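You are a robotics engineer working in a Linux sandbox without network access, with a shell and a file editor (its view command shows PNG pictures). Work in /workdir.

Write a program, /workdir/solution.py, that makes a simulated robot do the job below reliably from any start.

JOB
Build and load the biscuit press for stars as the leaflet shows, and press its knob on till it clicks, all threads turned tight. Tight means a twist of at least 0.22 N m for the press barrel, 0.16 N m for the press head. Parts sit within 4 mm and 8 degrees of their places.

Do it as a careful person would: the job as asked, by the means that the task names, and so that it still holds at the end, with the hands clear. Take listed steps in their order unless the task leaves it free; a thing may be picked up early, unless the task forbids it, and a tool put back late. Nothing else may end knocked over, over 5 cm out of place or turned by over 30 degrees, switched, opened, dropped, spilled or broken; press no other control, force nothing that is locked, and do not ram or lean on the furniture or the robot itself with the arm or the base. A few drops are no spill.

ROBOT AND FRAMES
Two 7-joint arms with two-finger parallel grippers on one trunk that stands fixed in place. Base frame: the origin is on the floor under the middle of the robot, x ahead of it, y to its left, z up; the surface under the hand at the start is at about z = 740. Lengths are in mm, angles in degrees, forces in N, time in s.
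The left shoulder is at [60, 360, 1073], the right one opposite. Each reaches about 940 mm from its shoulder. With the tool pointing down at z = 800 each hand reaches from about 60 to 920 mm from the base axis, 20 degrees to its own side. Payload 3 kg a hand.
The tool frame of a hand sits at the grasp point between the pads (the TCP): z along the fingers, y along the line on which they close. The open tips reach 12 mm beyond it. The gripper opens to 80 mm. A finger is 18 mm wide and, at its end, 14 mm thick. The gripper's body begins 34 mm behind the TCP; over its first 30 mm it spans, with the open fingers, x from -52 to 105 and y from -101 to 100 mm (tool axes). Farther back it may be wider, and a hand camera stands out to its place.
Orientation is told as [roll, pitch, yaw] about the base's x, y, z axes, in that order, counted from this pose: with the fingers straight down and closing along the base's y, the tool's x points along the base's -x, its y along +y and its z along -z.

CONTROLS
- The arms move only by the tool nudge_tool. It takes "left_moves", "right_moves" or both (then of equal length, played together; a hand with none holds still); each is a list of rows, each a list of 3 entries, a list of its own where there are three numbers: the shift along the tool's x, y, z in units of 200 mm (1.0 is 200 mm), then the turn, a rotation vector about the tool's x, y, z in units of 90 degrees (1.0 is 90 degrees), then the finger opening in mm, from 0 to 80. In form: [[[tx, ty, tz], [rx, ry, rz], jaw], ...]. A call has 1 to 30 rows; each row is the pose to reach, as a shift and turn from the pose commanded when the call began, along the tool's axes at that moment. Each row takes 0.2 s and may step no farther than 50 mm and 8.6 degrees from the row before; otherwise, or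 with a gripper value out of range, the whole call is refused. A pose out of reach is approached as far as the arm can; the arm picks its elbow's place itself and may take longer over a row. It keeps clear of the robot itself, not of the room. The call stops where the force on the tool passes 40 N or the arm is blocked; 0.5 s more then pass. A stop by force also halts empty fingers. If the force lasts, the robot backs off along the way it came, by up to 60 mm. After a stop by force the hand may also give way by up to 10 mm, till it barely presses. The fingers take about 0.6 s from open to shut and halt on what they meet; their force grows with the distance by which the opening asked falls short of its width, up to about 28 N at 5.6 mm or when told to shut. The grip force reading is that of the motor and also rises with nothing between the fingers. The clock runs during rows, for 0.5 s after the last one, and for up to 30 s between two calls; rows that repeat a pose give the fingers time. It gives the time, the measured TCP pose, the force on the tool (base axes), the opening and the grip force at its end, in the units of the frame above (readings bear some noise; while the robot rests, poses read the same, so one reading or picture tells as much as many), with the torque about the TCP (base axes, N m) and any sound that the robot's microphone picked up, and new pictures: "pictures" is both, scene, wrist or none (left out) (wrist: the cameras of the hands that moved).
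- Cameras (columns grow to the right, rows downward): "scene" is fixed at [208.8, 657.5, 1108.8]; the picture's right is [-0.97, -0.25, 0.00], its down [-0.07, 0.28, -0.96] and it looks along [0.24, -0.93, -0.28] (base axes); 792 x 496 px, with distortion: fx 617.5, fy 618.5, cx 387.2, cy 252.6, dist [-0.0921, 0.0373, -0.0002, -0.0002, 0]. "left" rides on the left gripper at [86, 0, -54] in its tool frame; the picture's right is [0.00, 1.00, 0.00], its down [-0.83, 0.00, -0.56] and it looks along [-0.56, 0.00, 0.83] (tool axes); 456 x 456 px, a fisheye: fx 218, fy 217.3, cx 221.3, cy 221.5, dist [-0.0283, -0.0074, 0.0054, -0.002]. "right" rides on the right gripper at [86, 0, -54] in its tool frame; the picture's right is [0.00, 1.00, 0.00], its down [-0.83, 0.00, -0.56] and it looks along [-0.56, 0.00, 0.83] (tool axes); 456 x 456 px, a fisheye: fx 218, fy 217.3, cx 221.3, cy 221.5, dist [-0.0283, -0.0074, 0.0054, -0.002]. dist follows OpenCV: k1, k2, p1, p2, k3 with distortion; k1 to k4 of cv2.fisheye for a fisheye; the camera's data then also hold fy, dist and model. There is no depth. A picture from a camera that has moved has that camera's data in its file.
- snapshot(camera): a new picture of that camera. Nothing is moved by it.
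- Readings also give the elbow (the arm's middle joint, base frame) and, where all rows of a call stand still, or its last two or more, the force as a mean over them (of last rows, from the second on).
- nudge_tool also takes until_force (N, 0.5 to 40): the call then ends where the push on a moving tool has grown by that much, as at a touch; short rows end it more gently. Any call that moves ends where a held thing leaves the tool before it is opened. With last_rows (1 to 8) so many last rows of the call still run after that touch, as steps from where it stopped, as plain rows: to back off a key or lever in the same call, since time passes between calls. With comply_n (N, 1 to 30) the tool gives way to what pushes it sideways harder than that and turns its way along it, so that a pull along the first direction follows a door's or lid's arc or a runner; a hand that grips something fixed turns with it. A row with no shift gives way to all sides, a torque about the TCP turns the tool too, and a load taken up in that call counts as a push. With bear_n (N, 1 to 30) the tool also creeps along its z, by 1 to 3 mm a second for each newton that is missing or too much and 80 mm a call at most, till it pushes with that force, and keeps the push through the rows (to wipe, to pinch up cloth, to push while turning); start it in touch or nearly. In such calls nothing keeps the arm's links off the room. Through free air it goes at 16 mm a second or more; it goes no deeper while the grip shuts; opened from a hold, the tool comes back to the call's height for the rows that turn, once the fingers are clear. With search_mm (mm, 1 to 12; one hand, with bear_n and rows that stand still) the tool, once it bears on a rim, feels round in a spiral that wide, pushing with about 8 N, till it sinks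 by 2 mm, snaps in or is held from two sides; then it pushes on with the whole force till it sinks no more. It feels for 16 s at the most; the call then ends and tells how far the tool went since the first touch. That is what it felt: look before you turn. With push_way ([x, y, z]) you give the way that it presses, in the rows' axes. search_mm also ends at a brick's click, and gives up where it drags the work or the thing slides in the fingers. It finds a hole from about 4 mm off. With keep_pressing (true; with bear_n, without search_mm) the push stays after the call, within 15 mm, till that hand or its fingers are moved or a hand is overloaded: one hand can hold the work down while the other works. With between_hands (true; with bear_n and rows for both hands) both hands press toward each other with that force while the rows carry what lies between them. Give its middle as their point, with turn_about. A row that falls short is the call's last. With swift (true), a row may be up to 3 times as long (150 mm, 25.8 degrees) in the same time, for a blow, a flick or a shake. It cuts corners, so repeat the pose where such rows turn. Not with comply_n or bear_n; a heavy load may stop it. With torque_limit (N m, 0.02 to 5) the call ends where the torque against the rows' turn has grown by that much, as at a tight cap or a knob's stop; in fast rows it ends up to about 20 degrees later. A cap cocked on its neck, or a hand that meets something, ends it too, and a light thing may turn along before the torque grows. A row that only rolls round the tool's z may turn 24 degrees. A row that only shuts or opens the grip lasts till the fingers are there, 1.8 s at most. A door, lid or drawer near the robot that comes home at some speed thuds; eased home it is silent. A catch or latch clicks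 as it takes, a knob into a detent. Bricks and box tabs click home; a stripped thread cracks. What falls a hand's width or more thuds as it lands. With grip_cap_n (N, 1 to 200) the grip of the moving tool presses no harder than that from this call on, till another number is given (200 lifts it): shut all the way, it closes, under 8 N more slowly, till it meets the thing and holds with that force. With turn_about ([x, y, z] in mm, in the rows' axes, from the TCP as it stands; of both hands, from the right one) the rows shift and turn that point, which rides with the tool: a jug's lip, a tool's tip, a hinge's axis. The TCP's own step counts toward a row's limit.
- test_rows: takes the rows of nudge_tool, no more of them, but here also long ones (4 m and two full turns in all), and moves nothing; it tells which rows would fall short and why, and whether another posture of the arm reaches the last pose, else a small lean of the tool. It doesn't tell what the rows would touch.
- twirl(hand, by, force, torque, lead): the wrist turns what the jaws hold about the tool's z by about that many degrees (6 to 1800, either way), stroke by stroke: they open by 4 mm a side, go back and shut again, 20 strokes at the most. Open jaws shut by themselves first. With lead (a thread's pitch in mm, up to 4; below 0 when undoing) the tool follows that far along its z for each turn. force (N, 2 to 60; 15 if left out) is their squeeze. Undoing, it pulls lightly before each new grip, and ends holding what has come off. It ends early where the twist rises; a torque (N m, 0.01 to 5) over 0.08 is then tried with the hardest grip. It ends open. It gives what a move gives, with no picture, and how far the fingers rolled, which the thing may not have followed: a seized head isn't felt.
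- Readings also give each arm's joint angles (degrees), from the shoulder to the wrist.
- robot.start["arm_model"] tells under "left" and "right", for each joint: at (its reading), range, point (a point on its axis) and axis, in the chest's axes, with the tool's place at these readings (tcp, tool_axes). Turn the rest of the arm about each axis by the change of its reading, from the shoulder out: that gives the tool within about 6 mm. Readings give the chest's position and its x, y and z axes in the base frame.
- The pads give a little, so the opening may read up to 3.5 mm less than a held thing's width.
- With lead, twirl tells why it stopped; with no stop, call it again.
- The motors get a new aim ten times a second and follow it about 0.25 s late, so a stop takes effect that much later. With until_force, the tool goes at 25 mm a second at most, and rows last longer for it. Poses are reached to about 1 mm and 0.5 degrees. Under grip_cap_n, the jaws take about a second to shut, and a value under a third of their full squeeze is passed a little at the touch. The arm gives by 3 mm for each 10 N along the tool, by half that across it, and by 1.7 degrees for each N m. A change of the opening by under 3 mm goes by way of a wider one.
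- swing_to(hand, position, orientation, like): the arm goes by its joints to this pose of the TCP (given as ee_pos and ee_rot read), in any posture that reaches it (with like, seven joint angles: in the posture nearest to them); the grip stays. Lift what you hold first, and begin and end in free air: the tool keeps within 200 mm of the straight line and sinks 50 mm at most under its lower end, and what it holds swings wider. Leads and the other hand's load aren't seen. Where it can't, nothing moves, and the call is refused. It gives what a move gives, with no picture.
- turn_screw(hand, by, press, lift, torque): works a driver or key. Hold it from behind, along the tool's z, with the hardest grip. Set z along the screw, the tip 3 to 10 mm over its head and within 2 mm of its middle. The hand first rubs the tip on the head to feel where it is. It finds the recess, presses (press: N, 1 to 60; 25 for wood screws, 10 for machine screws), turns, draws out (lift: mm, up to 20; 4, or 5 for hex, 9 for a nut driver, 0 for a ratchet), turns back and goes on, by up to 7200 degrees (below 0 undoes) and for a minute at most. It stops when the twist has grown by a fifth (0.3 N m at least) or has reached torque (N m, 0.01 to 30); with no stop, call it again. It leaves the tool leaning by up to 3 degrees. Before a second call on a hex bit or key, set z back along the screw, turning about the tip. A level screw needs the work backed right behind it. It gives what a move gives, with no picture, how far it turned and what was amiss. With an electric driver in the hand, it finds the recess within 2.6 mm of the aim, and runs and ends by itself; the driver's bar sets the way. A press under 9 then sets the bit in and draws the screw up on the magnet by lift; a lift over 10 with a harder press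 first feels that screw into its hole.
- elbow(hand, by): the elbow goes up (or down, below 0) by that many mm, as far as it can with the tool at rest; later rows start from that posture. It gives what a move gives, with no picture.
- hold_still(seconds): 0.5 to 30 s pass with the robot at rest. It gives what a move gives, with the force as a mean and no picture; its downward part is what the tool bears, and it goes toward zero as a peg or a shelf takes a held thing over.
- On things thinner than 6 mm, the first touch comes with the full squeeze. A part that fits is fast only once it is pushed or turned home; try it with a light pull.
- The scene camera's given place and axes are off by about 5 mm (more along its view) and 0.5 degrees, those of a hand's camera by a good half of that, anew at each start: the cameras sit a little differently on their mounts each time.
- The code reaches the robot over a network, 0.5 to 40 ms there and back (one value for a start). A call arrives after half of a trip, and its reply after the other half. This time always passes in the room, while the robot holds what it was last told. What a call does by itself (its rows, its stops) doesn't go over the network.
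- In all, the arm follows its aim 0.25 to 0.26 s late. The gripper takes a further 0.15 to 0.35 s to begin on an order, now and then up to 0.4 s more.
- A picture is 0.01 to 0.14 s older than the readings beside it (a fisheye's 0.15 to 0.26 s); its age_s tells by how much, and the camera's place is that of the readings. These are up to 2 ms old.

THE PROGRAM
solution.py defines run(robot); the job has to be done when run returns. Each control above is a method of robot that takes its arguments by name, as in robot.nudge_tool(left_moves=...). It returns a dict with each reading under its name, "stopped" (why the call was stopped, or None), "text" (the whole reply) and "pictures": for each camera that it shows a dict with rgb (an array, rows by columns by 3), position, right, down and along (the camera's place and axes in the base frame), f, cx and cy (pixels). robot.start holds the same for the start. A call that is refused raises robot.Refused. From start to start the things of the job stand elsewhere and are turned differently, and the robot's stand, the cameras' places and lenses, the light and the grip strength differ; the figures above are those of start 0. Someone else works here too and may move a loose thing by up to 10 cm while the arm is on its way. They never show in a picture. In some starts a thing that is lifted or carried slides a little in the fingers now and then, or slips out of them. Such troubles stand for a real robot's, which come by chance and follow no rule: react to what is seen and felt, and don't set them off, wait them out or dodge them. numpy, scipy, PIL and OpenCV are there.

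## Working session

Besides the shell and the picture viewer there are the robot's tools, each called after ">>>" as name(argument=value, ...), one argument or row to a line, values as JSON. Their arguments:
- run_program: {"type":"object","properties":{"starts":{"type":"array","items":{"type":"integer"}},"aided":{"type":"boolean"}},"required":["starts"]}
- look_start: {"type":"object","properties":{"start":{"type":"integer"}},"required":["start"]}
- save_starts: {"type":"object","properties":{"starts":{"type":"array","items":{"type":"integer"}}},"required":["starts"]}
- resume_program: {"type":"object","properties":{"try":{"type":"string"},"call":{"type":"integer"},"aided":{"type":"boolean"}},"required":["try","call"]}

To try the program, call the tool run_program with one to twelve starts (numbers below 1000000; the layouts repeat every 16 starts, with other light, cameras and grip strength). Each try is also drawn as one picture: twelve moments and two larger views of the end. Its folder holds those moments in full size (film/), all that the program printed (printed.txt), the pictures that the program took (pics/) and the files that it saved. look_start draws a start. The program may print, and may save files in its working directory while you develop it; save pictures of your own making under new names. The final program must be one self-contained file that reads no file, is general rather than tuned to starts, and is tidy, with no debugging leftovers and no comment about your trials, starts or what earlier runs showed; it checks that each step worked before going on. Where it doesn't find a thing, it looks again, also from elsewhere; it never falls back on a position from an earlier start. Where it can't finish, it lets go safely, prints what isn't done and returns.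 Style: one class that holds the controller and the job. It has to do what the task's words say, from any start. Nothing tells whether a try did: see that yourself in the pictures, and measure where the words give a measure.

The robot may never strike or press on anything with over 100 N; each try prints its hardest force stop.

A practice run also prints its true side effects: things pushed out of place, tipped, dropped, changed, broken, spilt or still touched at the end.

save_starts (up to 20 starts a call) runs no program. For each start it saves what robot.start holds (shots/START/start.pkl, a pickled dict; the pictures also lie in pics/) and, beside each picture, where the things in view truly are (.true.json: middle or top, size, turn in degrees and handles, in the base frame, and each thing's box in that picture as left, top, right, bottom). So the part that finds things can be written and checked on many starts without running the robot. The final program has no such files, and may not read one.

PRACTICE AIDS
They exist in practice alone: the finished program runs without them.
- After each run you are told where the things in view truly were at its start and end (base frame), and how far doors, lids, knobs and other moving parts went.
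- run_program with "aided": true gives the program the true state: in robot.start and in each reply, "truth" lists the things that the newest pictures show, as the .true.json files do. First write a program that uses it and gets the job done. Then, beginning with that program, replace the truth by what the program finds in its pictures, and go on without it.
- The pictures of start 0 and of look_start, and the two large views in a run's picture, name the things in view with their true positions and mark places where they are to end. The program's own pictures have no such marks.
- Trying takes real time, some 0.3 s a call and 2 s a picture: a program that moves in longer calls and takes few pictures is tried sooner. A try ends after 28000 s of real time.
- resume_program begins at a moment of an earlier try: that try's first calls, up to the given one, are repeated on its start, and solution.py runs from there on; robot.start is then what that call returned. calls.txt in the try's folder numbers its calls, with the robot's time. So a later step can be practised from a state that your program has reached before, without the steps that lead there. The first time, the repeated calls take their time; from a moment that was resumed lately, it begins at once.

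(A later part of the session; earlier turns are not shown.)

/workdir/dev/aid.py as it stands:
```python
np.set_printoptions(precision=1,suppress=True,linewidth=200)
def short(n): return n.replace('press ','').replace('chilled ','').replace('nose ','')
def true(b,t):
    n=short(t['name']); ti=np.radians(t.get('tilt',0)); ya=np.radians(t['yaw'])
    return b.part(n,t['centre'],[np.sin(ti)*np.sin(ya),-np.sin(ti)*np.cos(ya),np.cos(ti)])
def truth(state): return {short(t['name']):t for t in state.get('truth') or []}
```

>>> run_program(
  starts=[128,129,130,131,133,134,135,136,138,139,141,143],
  aided=true,
)

```text
start 128: the program ran to its end; ended at 1368 s after 663 calls; force stops 0; side effects: none; picture: runs/035_start128/film.png
truly, at the start (base frame, mm): nose ring middle [560.0, -15.0, 752.0], turned -135.0 degrees; star disc middle [389.0, 113.0, 761.0], turned 89.0 degrees; chilled green dough middle [353.0, -66.0, 760.0], turned -157.0 degrees; chilled pink dough middle [566.0, -98.0, 760.0], turned 84.0 degrees; press piston middle [427.0, -403.0, 798.0], turned -54.0 degrees; press barrel middle [628.0, -392.0, 795.0], turned -143.0 degrees; press head middle [441.0, -196.0, 753.0], turned -172.0 degrees; press knob middle [601.0, -174.0, 755.0], turned -96.0 degrees; bar disc middle [569.0, 111.0, 761.0], turned 89.0 degrees; cross disc middle [479.0, 112.0, 761.0], turned 89.0 degrees; press leaflet middle [775.0, -92.0, 873.0], turned -91.0 degrees; disc board middle [480.0, 154.0, 749.0], turned -91.0 degrees; parts board middle [480.0, -335.0, 745.0], turned -90.0 degrees
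truly, at the end (base frame, mm): nose ring middle [563.0, -16.0, 752.0], turned -136.0 degrees; chilled green dough middle [571.0, -17.0, 778.0], turned 117.0 degrees; chilled pink dough middle [566.0, -100.0, 760.0], turned 84.0 degrees; press piston middle [561.0, -37.0, 805.0], turned -15.0 degrees; press barrel middle [359.0, -119.0, 795.0], turned -107.0 degrees; press head middle [554.0, -4.0, 790.0], turned 141.0 degrees; press knob middle [582.0, 32.0, 757.0], turned -18.0 degrees; press leaflet middle [775.0, -92.0, 873.0], turned -91.0 degrees; bar disc middle [569.0, 111.0, 761.0], turned 89.0 degrees; cross disc middle [481.0, 112.0, 761.0], turned 90.0 degrees; disc board middle [480.0, 154.0, 749.0], turned -91.0 degrees; folded blue t-shirt middle [642.0, 671.0, 771.0], turned -89.0 degrees; folded navy t-shirt middle [645.0, 675.0, 750.0], turned -91.0 degrees; parts board middle [480.0, -335.0, 745.0], turned -90.0 degrees
DONE ['star d ok', 'barrel ok', 'green  FAIL', 'piston FAIL', 'head FAIL', 'knob FAIL']

start 129: the program ran to its end; ended at 1322 s after 661 calls; force stops 0; side effects: press board b is still touched; picture: runs/035_start129/film.png
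truly, at the start (base frame, mm): nose ring middle [551.0, 17.0, 752.0], turned 78.0 degrees; star disc middle [446.0, 246.0, 761.0], turned 103.0 degrees; chilled green dough middle [476.0, 133.0, 760.0], turned 160.0 degrees; chilled pink dough middle [430.0, 427.0, 760.0], turned 9.0 degrees; press piston middle [353.0, 19.0, 788.0], turned 32.0 degrees; press barrel middle [606.0, -142.0, 805.0], turned -17.0 degrees; press head middle [488.0, -317.0, 759.0], turned -143.0 degrees; press knob middle [657.0, -46.0, 755.0], turned 45.0 degrees; parts board middle [530.0, -185.0, 745.0], turned -90.0 degrees; press leaflet middle [829.0, 64.0, 873.0], turned -81.0 degrees; bar disc middle [622.0, 285.0, 761.0], turned 103.0 degrees; cross disc middle [534.0, 265.0, 761.0], turned 103.0 degrees; disc board middle [525.0, 306.0, 749.0], turned -77.0 degrees
truly, at the end (base frame, mm): nose ring middle [551.0, 23.0, 752.0], turned 80.0 degrees; star disc middle [552.0, 23.0, 751.0], turned 39.0 degrees; chilled green dough middle [461.0, 100.0, 760.0], turned -166.0 degrees; chilled pink dough middle [430.0, 427.0, 760.0], turned 9.0 degrees; press piston middle [722.0, -219.0, 788.0], turned -2.0 degrees; press barrel middle [460.0, -25.0, 795.0], turned 12.0 degrees; press head middle [563.0, -1.0, 768.0], turned 119.0 degrees; press knob middle [711.0, 76.0, 756.0], turned 178.0 degrees; parts board middle [523.0, -179.0, 745.0], turned -91.0 degrees; press leaflet middle [831.0, 64.0, 873.0], turned -81.0 degrees; disc board middle [525.0, 306.0, 749.0], turned -77.0 degrees; cross disc middle [534.0, 265.0, 761.0], turned 103.0 degrees; bar disc middle [622.0, 285.0, 761.0], turned 103.0 degrees
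DONE ['star d ok', 'barrel ok', 'green  ok', 'piston ok', 'head FAIL', 'knob FAIL']

start 130: the program ran to its end; ended at 1179 s after 598 calls; force stops 1, the hardest at 40 N; side effects: none; picture: runs/035_start130/film.png
truly, at the start (base frame, mm): nose ring middle [717.0, -196.0, 752.0], turned -93.0 degrees; star disc middle [584.0, 57.0, 761.0], turned 90.0 degrees; chilled green dough middle [623.0, 240.0, 760.0], turned -178.0 degrees; chilled pink dough middle [792.0, -84.0, 760.0], turned 124.0 degrees; press piston middle [625.0, -272.0, 798.0], turned 116.0 degrees; press barrel middle [884.0, -426.0, 765.0], turned 84.0 degrees; press head middle [537.0, -143.0, 753.0], turned -41.0 degrees; press knob middle [633.0, -146.0, 755.0], turned 15.0 degrees; cross disc middle [674.0, 56.0, 761.0], turned 90.0 degrees; disc board middle [675.0, 98.0, 749.0], turned -90.0 degrees; bar disc middle [764.0, 55.0, 761.0], turned 90.0 degrees; parts board middle [688.0, -363.0, 745.0], turned -94.0 degrees
truly, at the end (base frame, mm): nose ring middle [718.0, -196.0, 752.0], turned -94.0 degrees; star disc middle [719.0, -196.0, 751.0], turned -12.0 degrees; chilled green dough middle [579.0, 260.0, 760.0], turned 96.0 degrees; chilled pink dough middle [792.0, -84.0, 760.0], turned 124.0 degrees; press piston middle [699.0, -59.0, 788.0], turned 151.0 degrees; press barrel middle [598.0, -58.0, 795.0], turned -129.0 degrees; press head middle [694.0, -181.0, 768.0], turned -26.0 degrees; press knob middle [559.0, -156.0, 757.0], turned -103.0 degrees; parts board middle [690.0, -364.0, 745.0], turned -95.0 degrees; cross disc middle [675.0, 57.0, 761.0], turned 90.0 degrees; disc board middle [675.0, 99.0, 749.0], turned -90.0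 degrees; bar disc middle [765.0, 56.0, 761.0], turned 90.0 degrees; press leaflet middle [978.0, -95.0, 873.0], turned -92.0 degrees
DONE ['star d ok', 'barrel ok', 'green  ok', 'piston ok', 'head FAIL', 'knob ok']

start 131: the program ran to its end; ended at 2302 s after 1526 calls; force stops 0; side effects: press head is still touched; picture: runs/035_start131/film.png
truly, at the start (base frame, mm): nose ring middle [578.0, -29.0, 752.0], turned -163.0 degrees; star disc middle [390.0, 208.0, 761.0], turned 89.0 degrees; chilled green dough middle [536.0, 94.0, 760.0], turned 37.0 degrees; chilled pink dough middle [564.0, 390.0, 760.0], turned 99.0 degrees; press piston middle [417.0, -108.0, 788.0], turned 29.0 degrees; press barrel middle [598.0, -275.0, 805.0], turned 11.0 degrees; press head middle [449.0, -222.0, 763.0], turned 142.0 degrees; press knob middle [587.0, -76.0, 761.0], turned -166.0 degrees; bar disc middle [570.0, 204.0, 761.0], turned 89.0 degrees; cross disc middle [480.0, 206.0, 761.0], turned 89.0 degrees; disc board middle [481.0, 248.0, 749.0], turned -91.0 degrees; press leaflet middle [767.0, 113.0, 873.0], turned -83.0 degrees; parts board middle [488.0, -237.0, 745.0], turned -87.0 degrees
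truly, at the end (base frame, mm): nose ring middle [580.0, -47.0, 752.0], turned -159.0 degrees; star disc middle [579.0, -46.0, 757.0], turned -162.0 degrees; chilled green dough middle [543.0, 80.0, 760.0], turned -175.0 degrees; chilled pink dough middle [564.0, 390.0, 760.0], turned 99.0 degrees; press piston middle [382.0, 79.0, 753.0], turned -101.0 degrees; press barrel middle [460.0, 2.0, 795.0], turned -9.0 degrees; press head middle [621.0, 42.0, 753.0], turned -43.0 degrees; press knob middle [647.0, -159.0, 757.0], turned 75.0 degrees; press leaflet middle [767.0, 113.0, 873.0], turned -83.0 degrees; bar disc middle [570.0, 204.0, 761.0], turned 89.0 degrees; cross disc middle [480.0, 206.0, 761.0], turned 89.0 degrees; disc board middle [481.0, 248.0, 749.0], turned -91.0 degrees; parts board middle [488.0, -237.0, 745.0], turned -87.0 degrees
                    ^^^^^^^^^^^^^^^^^^^^^^^^^^^^^^^^^
SystemError: dev time cap
 ['star d FAIL', 'barrel FAIL', 'green  ok', 'piston FAIL']

start 133: the program ran to its end; ended at 1916 s after 982 calls; force stops 0; side effects: none; picture: runs/035_start133/film.png
truly, at the start (base frame, mm): nose ring middle [628.0, 6.0, 752.0], turned 22.0 degrees; star disc middle [490.0, 263.0, 761.0], turned 90.0 degrees; chilled green dough middle [697.0, 127.0, 760.0], turned -55.0 degrees; chilled pink dough middle [493.0, 423.0, 760.0], turned -14.0 degrees; press piston middle [720.0, -63.0, 788.0], turned -122.0 degrees; press barrel middle [581.0, -123.0, 805.0], turned -85.0 degrees; press head middle [625.0, -304.0, 761.0], turned 173.0 degrees; press knob middle [515.0, 31.0, 755.0], turned -174.0 degrees; cross disc middle [580.0, 263.0, 761.0], turned 90.0 degrees; disc board middle [580.0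, 305.0, 749.0], turned -90.0 degrees; bar disc middle [670.0, 263.0, 761.0], turned 90.0 degrees; parts board middle [580.0, -185.0, 745.0], turned -90.0 degrees; press leaflet middle [871.0, 82.0, 873.0], turned -91.0 degrees
truly, at the end (base frame, mm): nose ring middle [705.0, 39.0, 752.0], turned 41.0 degrees; star disc middle [705.0, 40.0, 751.0], turned 151.0 degrees; chilled green dough middle [604.0, -18.0, 760.0], turned -69.0 degrees; chilled pink dough middle [493.0, 423.0, 760.0], turned -14.0 degrees; press piston middle [466.0, -6.0, 753.0], turned 36.0 degrees; press barrel middle [705.0, 39.0, 815.0], turned 127.0 degrees; press head middle [607.0, 105.0, 753.0], turned -151.0 degrees; press knob middle [508.0, 97.0, 755.0], turned 37.0 degrees; cross disc middle [580.0, 263.0, 761.0], turned 90.0 degrees; disc board middle [580.0, 305.0, 749.0], turned -90.0 degrees; bar disc middle [670.0, 263.0, 761.0], turned 90.0 degrees; parts board middle [580.0, -185.0, 745.0], turned -90.0 degrees
DONE ['star d ok', 'barrel FAIL', 'green  FAIL', 'piston FAIL', 'head FAIL', 'knob FAIL']

start 134: the program ran to its end; ended at 1385 s after 703 calls; force stops 0; side effects: press green on the floor; picture: runs/035_start134/film.png
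truly, at the start (base frame, mm): nose ring middle [465.0, 79.0, 752.0], turned -71.0 degrees; star disc middle [445.0, 256.0, 761.0], turned 93.0 degrees; chilled green dough middle [397.0, 329.0, 770.0], turned -16.0 degrees; chilled pink dough middle [642.0, 110.0, 760.0], turned -53.0 degrees; press piston middle [627.0, -285.0, 798.0], turned 3.0 degrees; press barrel middle [459.0, -9.0, 795.0], turned 99.0 degrees; press head middle [585.0, -157.0, 763.0], turned -42.0 degrees; press knob middle [666.0, -220.0, 755.0], turned 159.0 degrees; cross disc middle [535.0, 261.0, 761.0], turned 93.0 degrees; parts board middle [530.0, -185.0, 745.0], turned -90.0 degrees; disc board middle [533.0, 303.0, 749.0], turned -87.0 degrees; bar disc middle [625.0, 266.0, 761.0], turned 93.0 degrees; press leaflet middle [825.0, 122.0, 873.0], turned -94.0 degrees
truly, at the end (base frame, mm): nose ring middle [469.0, 71.0, 752.0], turned -125.0 degrees; star disc middle [468.0, 70.0, 751.0], turned 101.0 degrees; chilled green dough middle [221.0, 257.0, 20.0], turned -32.0 degrees; chilled pink dough middle [669.0, 112.0, 760.0], turned -37.0 degrees; press piston middle [592.0, -2.0, 788.0], turned 31.0 degrees; press barrel middle [469.0, 71.0, 809.0], turned -164.0 degrees; press head middle [506.0, -25.0, 753.0], turned -51.0 degrees; press knob middle [399.0, -20.0, 755.0], turned -161.0 degrees; parts board middle [530.0, -185.0, 745.0], turned -90.0 degrees; cross disc middle [535.0, 261.0, 761.0], turned 93.0 degrees; disc board middle [533.0, 303.0, 749.0], turned -87.0 degrees; bar disc middle [625.0, 266.0, 761.0], turned 93.0 degrees; press leaflet middle [825.0, 122.0, 873.0], turned -94.0 degrees
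DONE ['star d ok', 'barrel ok', 'body ok', 'green  FAIL', 'piston FAIL', 'head ok', 'knob ok']

start 135: the program ran to its end; ended at 1133 s after 599 calls; force stops 0; side effects: none; picture: runs/035_start135/film.png
truly, at the start (base frame, mm): nose ring middle [590.0, -121.0, 752.0], turned -134.0 degrees; star disc middle [453.0, 60.0, 761.0], turned 90.0 degrees; chilled green dough middle [588.0, -15.0, 760.0], turned -137.0 degrees; chilled pink dough middle [396.0, -89.0, 760.0], turned 141.0 degrees; press piston middle [467.0, -479.0, 798.0], turned -116.0 degrees; press barrel middle [415.0, -230.0, 795.0], turned 51.0 degrees; press head middle [523.0, -316.0, 763.0], turned -65.0 degrees; press knob middle [615.0, -516.0, 756.0], turned -21.0 degrees; bar disc middle [633.0, 60.0, 761.0], turned 90.0 degrees; cross disc middle [543.0, 60.0, 761.0], turned 90.0 degrees; press leaflet middle [830.0, -183.0, 873.0], turned -99.0 degrees; disc board middle [543.0, 102.0, 749.0], turned -90.0 degrees; parts board middle [526.0, -378.0, 745.0], turned -96.0 degrees
truly, at the end (base frame, mm): nose ring middle [590.0, -124.0, 752.0], turned -173.0 degrees; star disc middle [591.0, -124.0, 751.0], turned 112.0 degrees; chilled green dough middle [498.0, -59.0, 760.0], turned 173.0 degrees; chilled pink dough middle [396.0, -89.0, 760.0], turned 141.0 degrees; press piston middle [482.0, -161.0, 753.0], turned -96.0 degrees; press barrel middle [590.0, -124.0, 809.0], turned 7.0 degrees; press head middle [624.0, -180.0, 753.0], turned -46.0 degrees; press knob middle [619.0, -41.0, 755.0], turned 24.0 degrees; bar disc middle [633.0, 60.0, 761.0], turned 90.0 degrees; cross disc middle [543.0, 60.0, 761.0], turned 90.0 degrees;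 disc board middle [543.0, 102.0, 749.0], turned -90.0 degrees; press leaflet middle [830.0, -183.0, 873.0], turned -99.0 degrees; parts board middle [526.0, -378.0, 745.0], turned -96.0 degrees
DONE ['star d ok', 'barrel ok', 'body ok', 'green  ok', 'piston ok', 'head FAIL', 'knob ok']

start 136: the program ran to its end; ended at 1359 s after 639 calls; force stops 0; side effects: none; picture: runs/035_start136/film.png
truly, at the start (base frame, mm): nose ring middle [623.0, 4.0, 752.0], turned -109.0 degrees; star disc middle [540.0, 113.0, 761.0], turned 90.0 degrees; chilled green dough middle [717.0, 13.0, 760.0], turned -4.0 degrees; chilled pink dough middle [604.0, 208.0, 770.0], turned 131.0 degrees; press piston middle [483.0, -35.0, 788.0], turned 127.0 degrees; press barrel middle [674.0, -121.0, 795.0], turned 166.0 degrees; press head middle [530.0, -466.0, 759.0], turned 144.0 degrees; press knob middle [748.0, -190.0, 755.0], turned -48.0 degrees; parts board middle [625.0, -338.0, 745.0], turned -91.0 degrees; cross disc middle [630.0, 113.0, 761.0], turned 90.0 degrees; disc board middle [630.0, 155.0, 749.0], turned -90.0 degrees; bar disc middle [720.0, 113.0, 761.0], turned 90.0 degrees
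truly, at the end (base frame, mm): nose ring middle [624.0, 4.0, 752.0], turned -109.0 degrees; star disc middle [624.0, 5.0, 751.0], turned 114.0 degrees; chilled green dough middle [539.0, 20.0, 760.0], turned -143.0 degrees; chilled pink dough middle [604.0, 208.0, 770.0], turned 131.0 degrees; press piston middle [501.0, -58.0, 753.0], turned -111.0 degrees; press barrel middle [580.0, -99.0, 795.0], turned 5.0 degrees; press head middle [497.0, -157.0, 753.0], turned -133.0 degrees; press knob middle [723.0, -52.0, 755.0], turned -151.0 degrees; parts board middle [625.0, -338.0, 745.0], turned -91.0 degrees; press leaflet middle [928.0, -73.0, 873.0], turned -98.0 degrees; bar disc middle [720.0, 113.0, 761.0], turned 90.0 degrees; cross disc middle [630.0, 113.0, 761.0], turned 90.0 degrees; disc board middle [630.0, 156.0, 749.0], turned -90.0 degrees
DONE ['star d ok', 'barrel ok', 'green  ok', 'piston ok', 'head ok', 'knob FAIL']

start 138: the program ran to its end; ended at 1624 s after 764 calls; force stops 0; side effects: none; picture: runs/035_start138/film.png
truly, at the start (base frame, mm): nose ring middle [704.0, -101.0, 752.0], turned 98.0 degrees; star disc middle [493.0, 99.0, 761.0], turned 93.0 degrees; chilled green dough middle [479.0, 217.0, 770.0], turned -161.0 degrees; chilled pink dough middle [665.0, 285.0, 760.0], turned 128.0 degrees; press piston middle [424.0, -197.0, 788.0], turned -142.0 degrees; press barrel middle [620.0, -108.0, 795.0], turned -105.0 degrees; press head middle [529.0, -445.0, 763.0], turned 17.0 degrees; press knob middle [555.0, -244.0, 765.0], turned -152.0 degrees; cross disc middle [583.0, 104.0, 761.0], turned 93.0 degrees; bar disc middle [673.0, 109.0, 761.0], turned 93.0 degrees; disc board middle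 [580.0, 146.0, 749.0], turned -87.0 degrees; parts board middle [560.0, -340.0, 745.0], turned -95.0 degrees; press leaflet middle [869.0, -69.0, 873.0], turned -88.0 degrees
truly, at the end (base frame, mm): nose ring middle [709.0, -97.0, 752.0], turned 89.0 degrees; star disc middle [709.0, -97.0, 751.0], turned 57.0 degrees; chilled green dough middle [500.0, -41.0, 760.0], turned 148.0 degrees; chilled pink dough middle [665.0, 285.0, 760.0], turned 128.0 degrees; press piston middle [596.0, -25.0, 753.0], turned 10.0 degrees; press barrel middle [709.0, -97.0, 809.0], turned 0.0 degrees; press head middle [708.0, -23.0, 753.0], turned 24.0 degrees; press knob middle [538.0, -168.0, 755.0], turned 138.0 degrees; cross disc middle [583.0, 104.0, 761.0], turned 93.0 degrees; disc board middle [580.0, 146.0, 749.0], turned -87.0 degrees; bar disc middle [673.0, 109.0, 761.0], turned 93.0 degrees; parts board middle [560.0, -340.0, 745.0], turned -95.0 degrees; press leaflet middle [872.0, -68.0, 873.0], turned -88.0 degrees
DONE ['star d ok', 'barrel ok', 'body ok', 'green  ok', 'piston ok', 'head FAIL', 'knob FAIL']

start 139: the program ran to its end; ended at 1241 s after 650 calls; force stops 0; side effects: none; picture: runs/035_start139/film.png
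truly, at the start (base frame, mm): nose ring middle [625.0, 45.0, 752.0], turned 113.0 degrees; star disc middle [540.0, 163.0, 761.0], turned 90.0 degrees; chilled green dough middle [768.0, 69.0, 760.0], turned -109.0 degrees; chilled pink dough middle [470.0, 178.0, 765.0], turned 64.0 degrees; press piston middle [510.0, -152.0, 788.0], turned 175.0 degrees; press barrel middle [779.0, -353.0, 795.0], turned -135.0 degrees; press head middle [697.0, -226.0, 763.0], turned -166.0 degrees; press knob middle [476.0, -363.0, 755.0], turned -24.0 degrees; cross disc middle [630.0, 163.0, 761.0], turned 90.0 degrees; disc board middle [630.0, 205.0, 749.0], turned -90.0 degrees; bar disc middle [720.0, 163.0, 761.0], turned 90.0 degrees; parts board middle [630.0, -285.0, 745.0], turned -90.0 degrees; press leaflet middle [913.0, 31.0, 873.0], turned -90.0 degrees
truly, at the end (base frame, mm): nose ring middle [624.0, 49.0, 752.0], turned 112.0 degrees; star disc middle [624.0, 49.0, 751.0], turned 177.0 degrees; chilled green dough middle [498.0, 3.0, 760.0], turned -121.0 degrees; chilled pink dough middle [470.0, 178.0, 765.0], turned 64.0 degrees; press piston middle [540.0, -102.0, 753.0], turned 166.0 degrees; press barrel middle [624.0, 49.0, 809.0], turned -115.0 degrees; press head middle [662.0, -55.0, 753.0], turned 105.0 degrees; press knob middle [737.0, 23.0, 756.0], turned 23.0 degrees; bar disc middle [720.0, 163.0, 761.0], turned 90.0 degrees; press leaflet middle [913.0, 31.0, 873.0], turned -90.0 degrees; cross disc middle [630.0, 163.0, 761.0], turned 90.0 degrees; disc board middle [630.0, 205.0, 749.0], turned -90.0 degrees; parts board middle [630.0, -285.0, 745.0], turned -90.0 degrees
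DONE ['star d ok', 'barrel ok', 'body ok', 'green  ok', 'piston ok', 'head ok', 'knob ok']

start 141: the program ran to its end; ended at 1111 s after 554 calls; force stops 0; side effects: none; picture: runs/035_start141/film.png
truly, at the start (base frame, mm): nose ring middle [552.0, -5.0, 752.0], turned -52.0 degrees; star disc middle [400.0, 158.0, 761.0], turned 94.0 degrees; chilled green dough middle [360.0, 239.0, 770.0], turned 112.0 degrees; chilled pink dough middle [608.0, 235.0, 770.0], turned 165.0 degrees; press piston middle [495.0, -180.0, 798.0], turned -59.0 degrees; press barrel middle [391.0, -225.0, 805.0], turned 62.0 degrees; press head middle [460.0, -342.0, 763.0], turned -81.0 degrees; press knob middle [312.0, -243.0, 755.0], turned -27.0 degrees; press leaflet middle [773.0, -17.0, 873.0], turned -86.0 degrees; bar disc middle [579.0, 169.0, 761.0], turned 94.0 degrees; parts board middle [480.0, -285.0, 745.0], turned -90.0 degrees; cross disc middle [489.0, 163.0, 761.0], turned 94.0 degrees; disc board middle [487.0, 205.0, 749.0], turned -86.0 degrees
truly, at the end (base frame, mm): nose ring middle [552.0, -5.0, 752.0], turned -52.0 degrees; star disc middle [553.0, -5.0, 751.0], turned 104.0 degrees; chilled green dough middle [476.0, -70.0, 761.0], turned -140.0 degrees; chilled pink dough middle [608.0, 235.0, 770.0], turned 165.0 degrees; press piston middle [366.0, -62.0, 753.0], turned -140.0 degrees; press barrel middle [439.0, 21.0, 795.0], turned -108.0 degrees; press head middle [601.0, -100.0, 753.0], turned -26.0 degrees; press knob middle [615.0, 63.0, 756.0], turned -166.0 degrees; bar disc middle [579.0, 169.0, 761.0], turned 94.0 degrees; press leaflet middle [773.0, -17.0, 873.0], turned -86.0 degrees; cross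 disc middle [493.0, 195.0, 758.0], turned 108.0 degrees; disc board middle [487.0, 205.0, 749.0], turned -86.0 degrees; parts board middle [480.0, -285.0, 745.0], turned -90.0 degrees
DONE ['star d ok', 'barrel ok', 'green  ok', 'piston ok', 'head ok', 'knob ok']

start 143: the program ran to its end; ended at 1575 s after 761 calls; force stops 0; side effects: none; picture: runs/035_start143/film.png
truly, at the start (base frame, mm): nose ring middle [425.0, -95.0, 752.0], turned 83.0 degrees; star disc middle [440.0, 113.0, 761.0], turned 90.0 degrees; chilled green dough middle [674.0, 15.0, 760.0], turned -115.0 degrees; chilled pink dough middle [361.0, 131.0, 760.0], turned -34.0 degrees; press piston middle [354.0, -226.0, 788.0], turned 131.0 degrees; press barrel middle [589.0, -477.0, 795.0], turned 60.0 degrees; press head middle [550.0, -360.0, 763.0], turned 97.0 degrees; press knob middle [642.0, -100.0, 755.0], turned 142.0 degrees; press leaflet middle [819.0, -45.0, 873.0], turned -90.0 degrees; bar disc middle [620.0, 113.0, 761.0], turned 90.0 degrees; parts board middle [527.0, -336.0, 745.0], turned -93.0 degrees; cross disc middle [530.0, 113.0, 761.0], turned 90.0 degrees; disc board middle [530.0, 155.0, 749.0], turned -90.0 degrees
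truly, at the end (base frame, mm): nose ring middle [424.0, -99.0, 752.0], turned 62.0 degrees; star disc middle [423.0, -100.0, 751.0], turned 16.0 degrees; chilled green dough middle [500.0, -20.0, 760.0], turned -147.0 degrees; chilled pink dough middle [361.0, 131.0, 760.0], turned -34.0 degrees; press piston middle [498.0, -132.0, 753.0], turned -158.0 degrees; press barrel middle [424.0, -99.0, 809.0], turned -83.0 degrees; press head middle [600.0, 1.0, 753.0], turned 151.0 degrees; press knob middle [627.0, -148.0, 755.0], turned 136.0 degrees; bar disc middle [620.0, 113.0, 761.0], turned 90.0 degrees; cross disc middle [530.0, 113.0, 761.0], turned 90.0 degrees; press leaflet middle [819.0, -45.0, 873.0], turned -90.0 degrees; disc board middle [530.0, 155.0, 749.0], turned -90.0 degrees; parts board middle [527.0, -336.0, 745.0], turned -93.0 degrees
DONE ['star d ok', 'barrel ok', 'body ok', 'green  ok', 'piston ok', 'head ok', 'knob FAIL']
```

```bash
cd /workdir; ls; ls runs | tail -15; wc -l src/*.py; cat dev/mk.sh; cat dev/d4.py; cat dev/d1.py
```

```text
__pycache__
dev
pics
runs
shots
solution.py
src
start0
tmp
034_start96
034_start97
034_start99
035_start128
035_start129
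035_start130
035_start131
035_start133
035_start134
035_start135
035_start136
035_start138
035_start139
035_start141
035_start143
   76 src/00_head.py
   14 src/05_init.py
   78 src/10_geo.py
  170 src/20_vis.py
  154 src/22_find.py
  232 src/30_arm.py
  139 src/40_look.py
  253 src/50_grip.py
  138 src/60_screw.py
  206 src/70_job.py
    4 src/90_run.py
 1464 total
#!/bin/bash
# usage: mk.sh [dev scripts]  -> solution.py
cd /workdir
if [ -n "$1" ]; then cat src/[0-8]*.py > solution.py; printf '\n\n' >> solution.py; cat dev/aid.py >> solution.py; for f in "$@"; do cat dev/$f >> solution.py; done; else cat src/*.py | grep -v '# dev$' > solution.py; fi
python3 -m py_compile solution.py
CAP=2300
def run(robot):
    """practice only: let each part fall on purpose, twice, to exercise the recovery"""
    b=instrument(robot); rng=np.random.default_rng(int(abs(sum(robot.start['left_ee_pos'])*1000+sum(robot.start['left_contact_force'])*100)))
    todo={}; travel=b.travel; hover=b.hover; armed=[False]
    def hovering(hand):
        armed[0]=True
        try: return hover(hand)
        finally: armed[0]=False
    def dropping(hand,position,axes):
        name=b.held[hand] and b.held[hand].name
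        if todo.get(name) and (armed[0] or name=='body') and not b.held[b.other(hand)]:
            todo[name]-=1
            poses=b.route(hand,(np.array(position,float),axes)); k=int(rng.integers(1,max(min(len(poses)-1,15),2)))
            rows=b.rows(hand,b.line(b.pose(hand),poses[0])+poses[1:k+2]); w=min(float(b.reading(hand,'width'))+14,80)
            for r in rows[hand+'_moves'][-3:]: r[2]=w
            b.state=b.robot.nudge_tool(**rows); b.lost[name],b.held[hand]=b.load(hand),None
            b.set_jaws(hand,SHUT); print('   DROP',name,b.lost[name].centre)
            raise LookupError(f'the {name} was let fall')
        travel(hand,position,axes)
    b.travel=dropping; b.hover=hovering
    def trial(name):
        if b.troubles>5: raise RuntimeError('dev: enough')
        if name in ('star disc','barrel'): return b.add(name)
        if name=='body': return b.screw_barrel()
        print('%4d %5.0f'%(b.robot.n,b.state['time']),'add',name.upper())
        hand=b.fetch(name); b.hover(hand); b.set_down(hand)
    res=[]
    def job():
        b.attempt(b.take_stock)
        full=rng.random()<0.4
        for name,n in (('star disc',2),('barrel',1+(not full)),('body',1),('green dough',1),('piston',2),('head',2),('knob',2)):
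            if name=='body' and (not full or 'ok' not in res[-1]): continue
            todo[name]=n
            if name=='barrel' and not full: ok=b.attempt(lambda:(b.troubles>5 and 1/0,print('add BARREL'),(h:=b.fetch(name)),b.hover(h),b.set_down(h)))
            else: ok=b.attempt(lambda:trial(name))
            res.append(name[:6]+(' ok' if ok else ' FAIL')); print('RESULT',res[-1])
            if not ok: b.attempt(b.empty_hands); b.lost.pop(name,0)
    out=sys.stdout; sys.stdout=log=open('log.txt','w',buffering=1); end='DONE'
    try: job()
    except Exception: end=traceback.format_exc()[-400:]; print(traceback.format_exc())
    finally: log.close(); sys.stdout=out; pickle.dump(b.D,open('data.pkl','wb')); print(end[-80:],res)
import sys,pickle,functools,traceback
CAP=1500
class Spy:
    """logs; in aided runs compares with the truth"""
    def __init__(s,robot):
        s.robot=robot; s.n=0; s.T={}; s.start=robot.start; s.Refused=robot.Refused; s.prev=None; s.keys=0
    def __getattr__(s,name):
        f=getattr(s.robot,name)
        def call(**kw):
            r=f(**kw); s.n+=1; s.T.update(truth(r)); s.last=r
            for l in r['text'].split('\n'):
                if 'heard' in l or 'left the' in l or 'slip' in l: print('   !!',s.n,l[:150])
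            if name=='nudge_tool':
                for h in HANDS:
                    if h+'_moves' in kw and s.prev:
                        p,R=BiscuitPress.pose(Record(reading=lambda hh,w:np.array(s.prev[hh+'_'+w],float)),h); row=kw[h+'_moves'][-1]
                        q,Q=BiscuitPress.pose(Record(reading=lambda hh,w:np.array(r[hh+'_'+w],float)),h)
                        e=np.linalg.norm(p+R@np.array(row[0])*200-q); a=np.degrees(Rotation.from_matrix(Q.T@R@BiscuitPress.turn(np.array(row[1])*90)).magnitude())
                        if (e>8 or a>4 or r['stopped']) and not kw.keys()&{'until_force','torque_limit'}: print('   !!',s.n,'short',h,'%.0f %.0f'%(e,a),q,r[h+'_ee_rot'],r[h+'_joint angles'],str(r['stopped'])[:120])
            s.prev=r
            if r['time']>CAP: raise SystemError('dev time cap')
            return r
        return call
def err(b,p,T):
    n={'body':'ring'}.get(p.name,p.name)
    if n not in T: return '?'
    t=true(b,T[n]); c=b.along(p,12) if p.name=='body' else p.centre
    return '%s t%.0f/%.0f'%(c-t.centre,b.angle(p.axis,UP),T[n].get('tilt',0))
def instrument(robot):
    r=Spy(robot); b=BiscuitPress(r); b.D=D=[]; depth=[0]; tag=['']
    def wrap(name,after=None,before=None):
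        f=getattr(b,name)
        def g(*a,**k):
            if before: print('%4d %5.0f'%(r.n,b.state['time']),name,before(*a,**k))
            old=tag[0]; tag[0]=old+'/'+name
            try: out=f(*a,**k)
            except (KeyError,IndexError,ValueError): traceback.print_exc(file=sys.stdout); raise
            finally: tag[0]=old
            if after: print('%4d %5.0f'%(r.n,b.state['time']),' ',name,after(out,*a,**k))
            return out
        setattr(b,name,g)
    look=b.look
    def spy(h):
        v=look(h); s=b.state
        D.append(dict(tag=tag[0],n=r.n,hand=h,pic=s['pictures'][h],pos=s[h+'_ee_pos'],rot=s[h+'_ee_rot'],width=s[h+'_width'],truth=s.get('truth'),held=b.held[h] and vars(b.held[h]).copy(),mount=dict(b.mount),parts={n:vars(p).copy() for n,p in b.parts.items()})); return v
    b.look=spy
    H=lambda o:'none' if o.cost==np.inf else '%s c%.0f az%.0f slant%.0f w%.0f'%(o.hand,o.cost,o.azimuth,np.degrees(np.arctan2(o.load.axis[0],-o.load.axis[2])),o.width)
    def inhand(h):
        if not b.held[h]: return ''
        p,R=b.pose(h); return 'load '+err(b,b.moved(b.held[h],p,R),r.T)
    wrap('add',before=lambda n,*a:n.upper())
    wrap('locate',lambda o,*a:'%s %s m%.2f %s'%(o[0].name,o[0].centre,o[0].match,err(b,o[0],r.T)))
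    wrap('plan_pick',lambda o,*a:H(o))
    wrap('grasp',lambda o,h,*a:'%s w%.1f'%(H(h) if hasattr(h,'cost') else '',b.reading(h.hand,'width')))
    wrap('check_load',lambda o,h:inhand(h))
    wrap('hover',lambda o,h:'%s press %s'%(H(o),err(b,b.parts[b.base],r.T)))
    wrap('lower',lambda o,h,p,*a:'foot %.1f aim err %s F%s M%s'%(o-740,b.moved(b.held[h],*b.pose(h)).centre[:2]-p.centre[:2],b.reading(h,'contact_force'),np.round(b.reading(h,'moment')*100)))
    wrap('inspect',lambda o,n,*a:'%s %s press %s truth %s'%(n,o,err(b,b.parts[b.base],r.T),n in r.T and (r.T[n]['centre'],r.T[n]['tilt'])))
    wrap('stroke',lambda o,p,s,e,*a,**k:'%.0f->%.0f went %.0f z%.1f F%s Mz %.2f %.2f'%(s,e,o,b.pose('right')[0][2],b.reading('right','contact_force'),b.reading('right','moment')[2],b.reading('left','moment')[2]))
    wrap('tighten',lambda o,*a:'turned %.0f'%o)
    wrap('workplace',lambda o:o.centre)
    for n in ('take_stock','screw_barrel','screw_head','set_down','hand_over','rearrange','survey','press_home'): wrap(n,before=lambda *a,**k:'')
    return b
def guarded(b,job):
    out=sys.stdout; sys.stdout=log=open('log.txt','w',buffering=1); end='DONE'
    try: job()
    except Exception: end=' | '.join(l.strip() for l in traceback.format_exc().split('\n') if l.startswith(('  File','Look','Runt')) and ', in g' not in l or 'Error' in l).replace('File "solution.py", ','')
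    finally:
        print(end); log.close(); sys.stdout=out; pickle.dump(b.D,open('data.pkl','wb'))
        print(end[-300:]); print(''.join(l[:90].rstrip()+'\n' for l in open('log.txt') if l.startswith(('Trying','Giving','Not done')))[:400])
def run(robot):
    b=instrument(robot)
    guarded(b,b.work)
```

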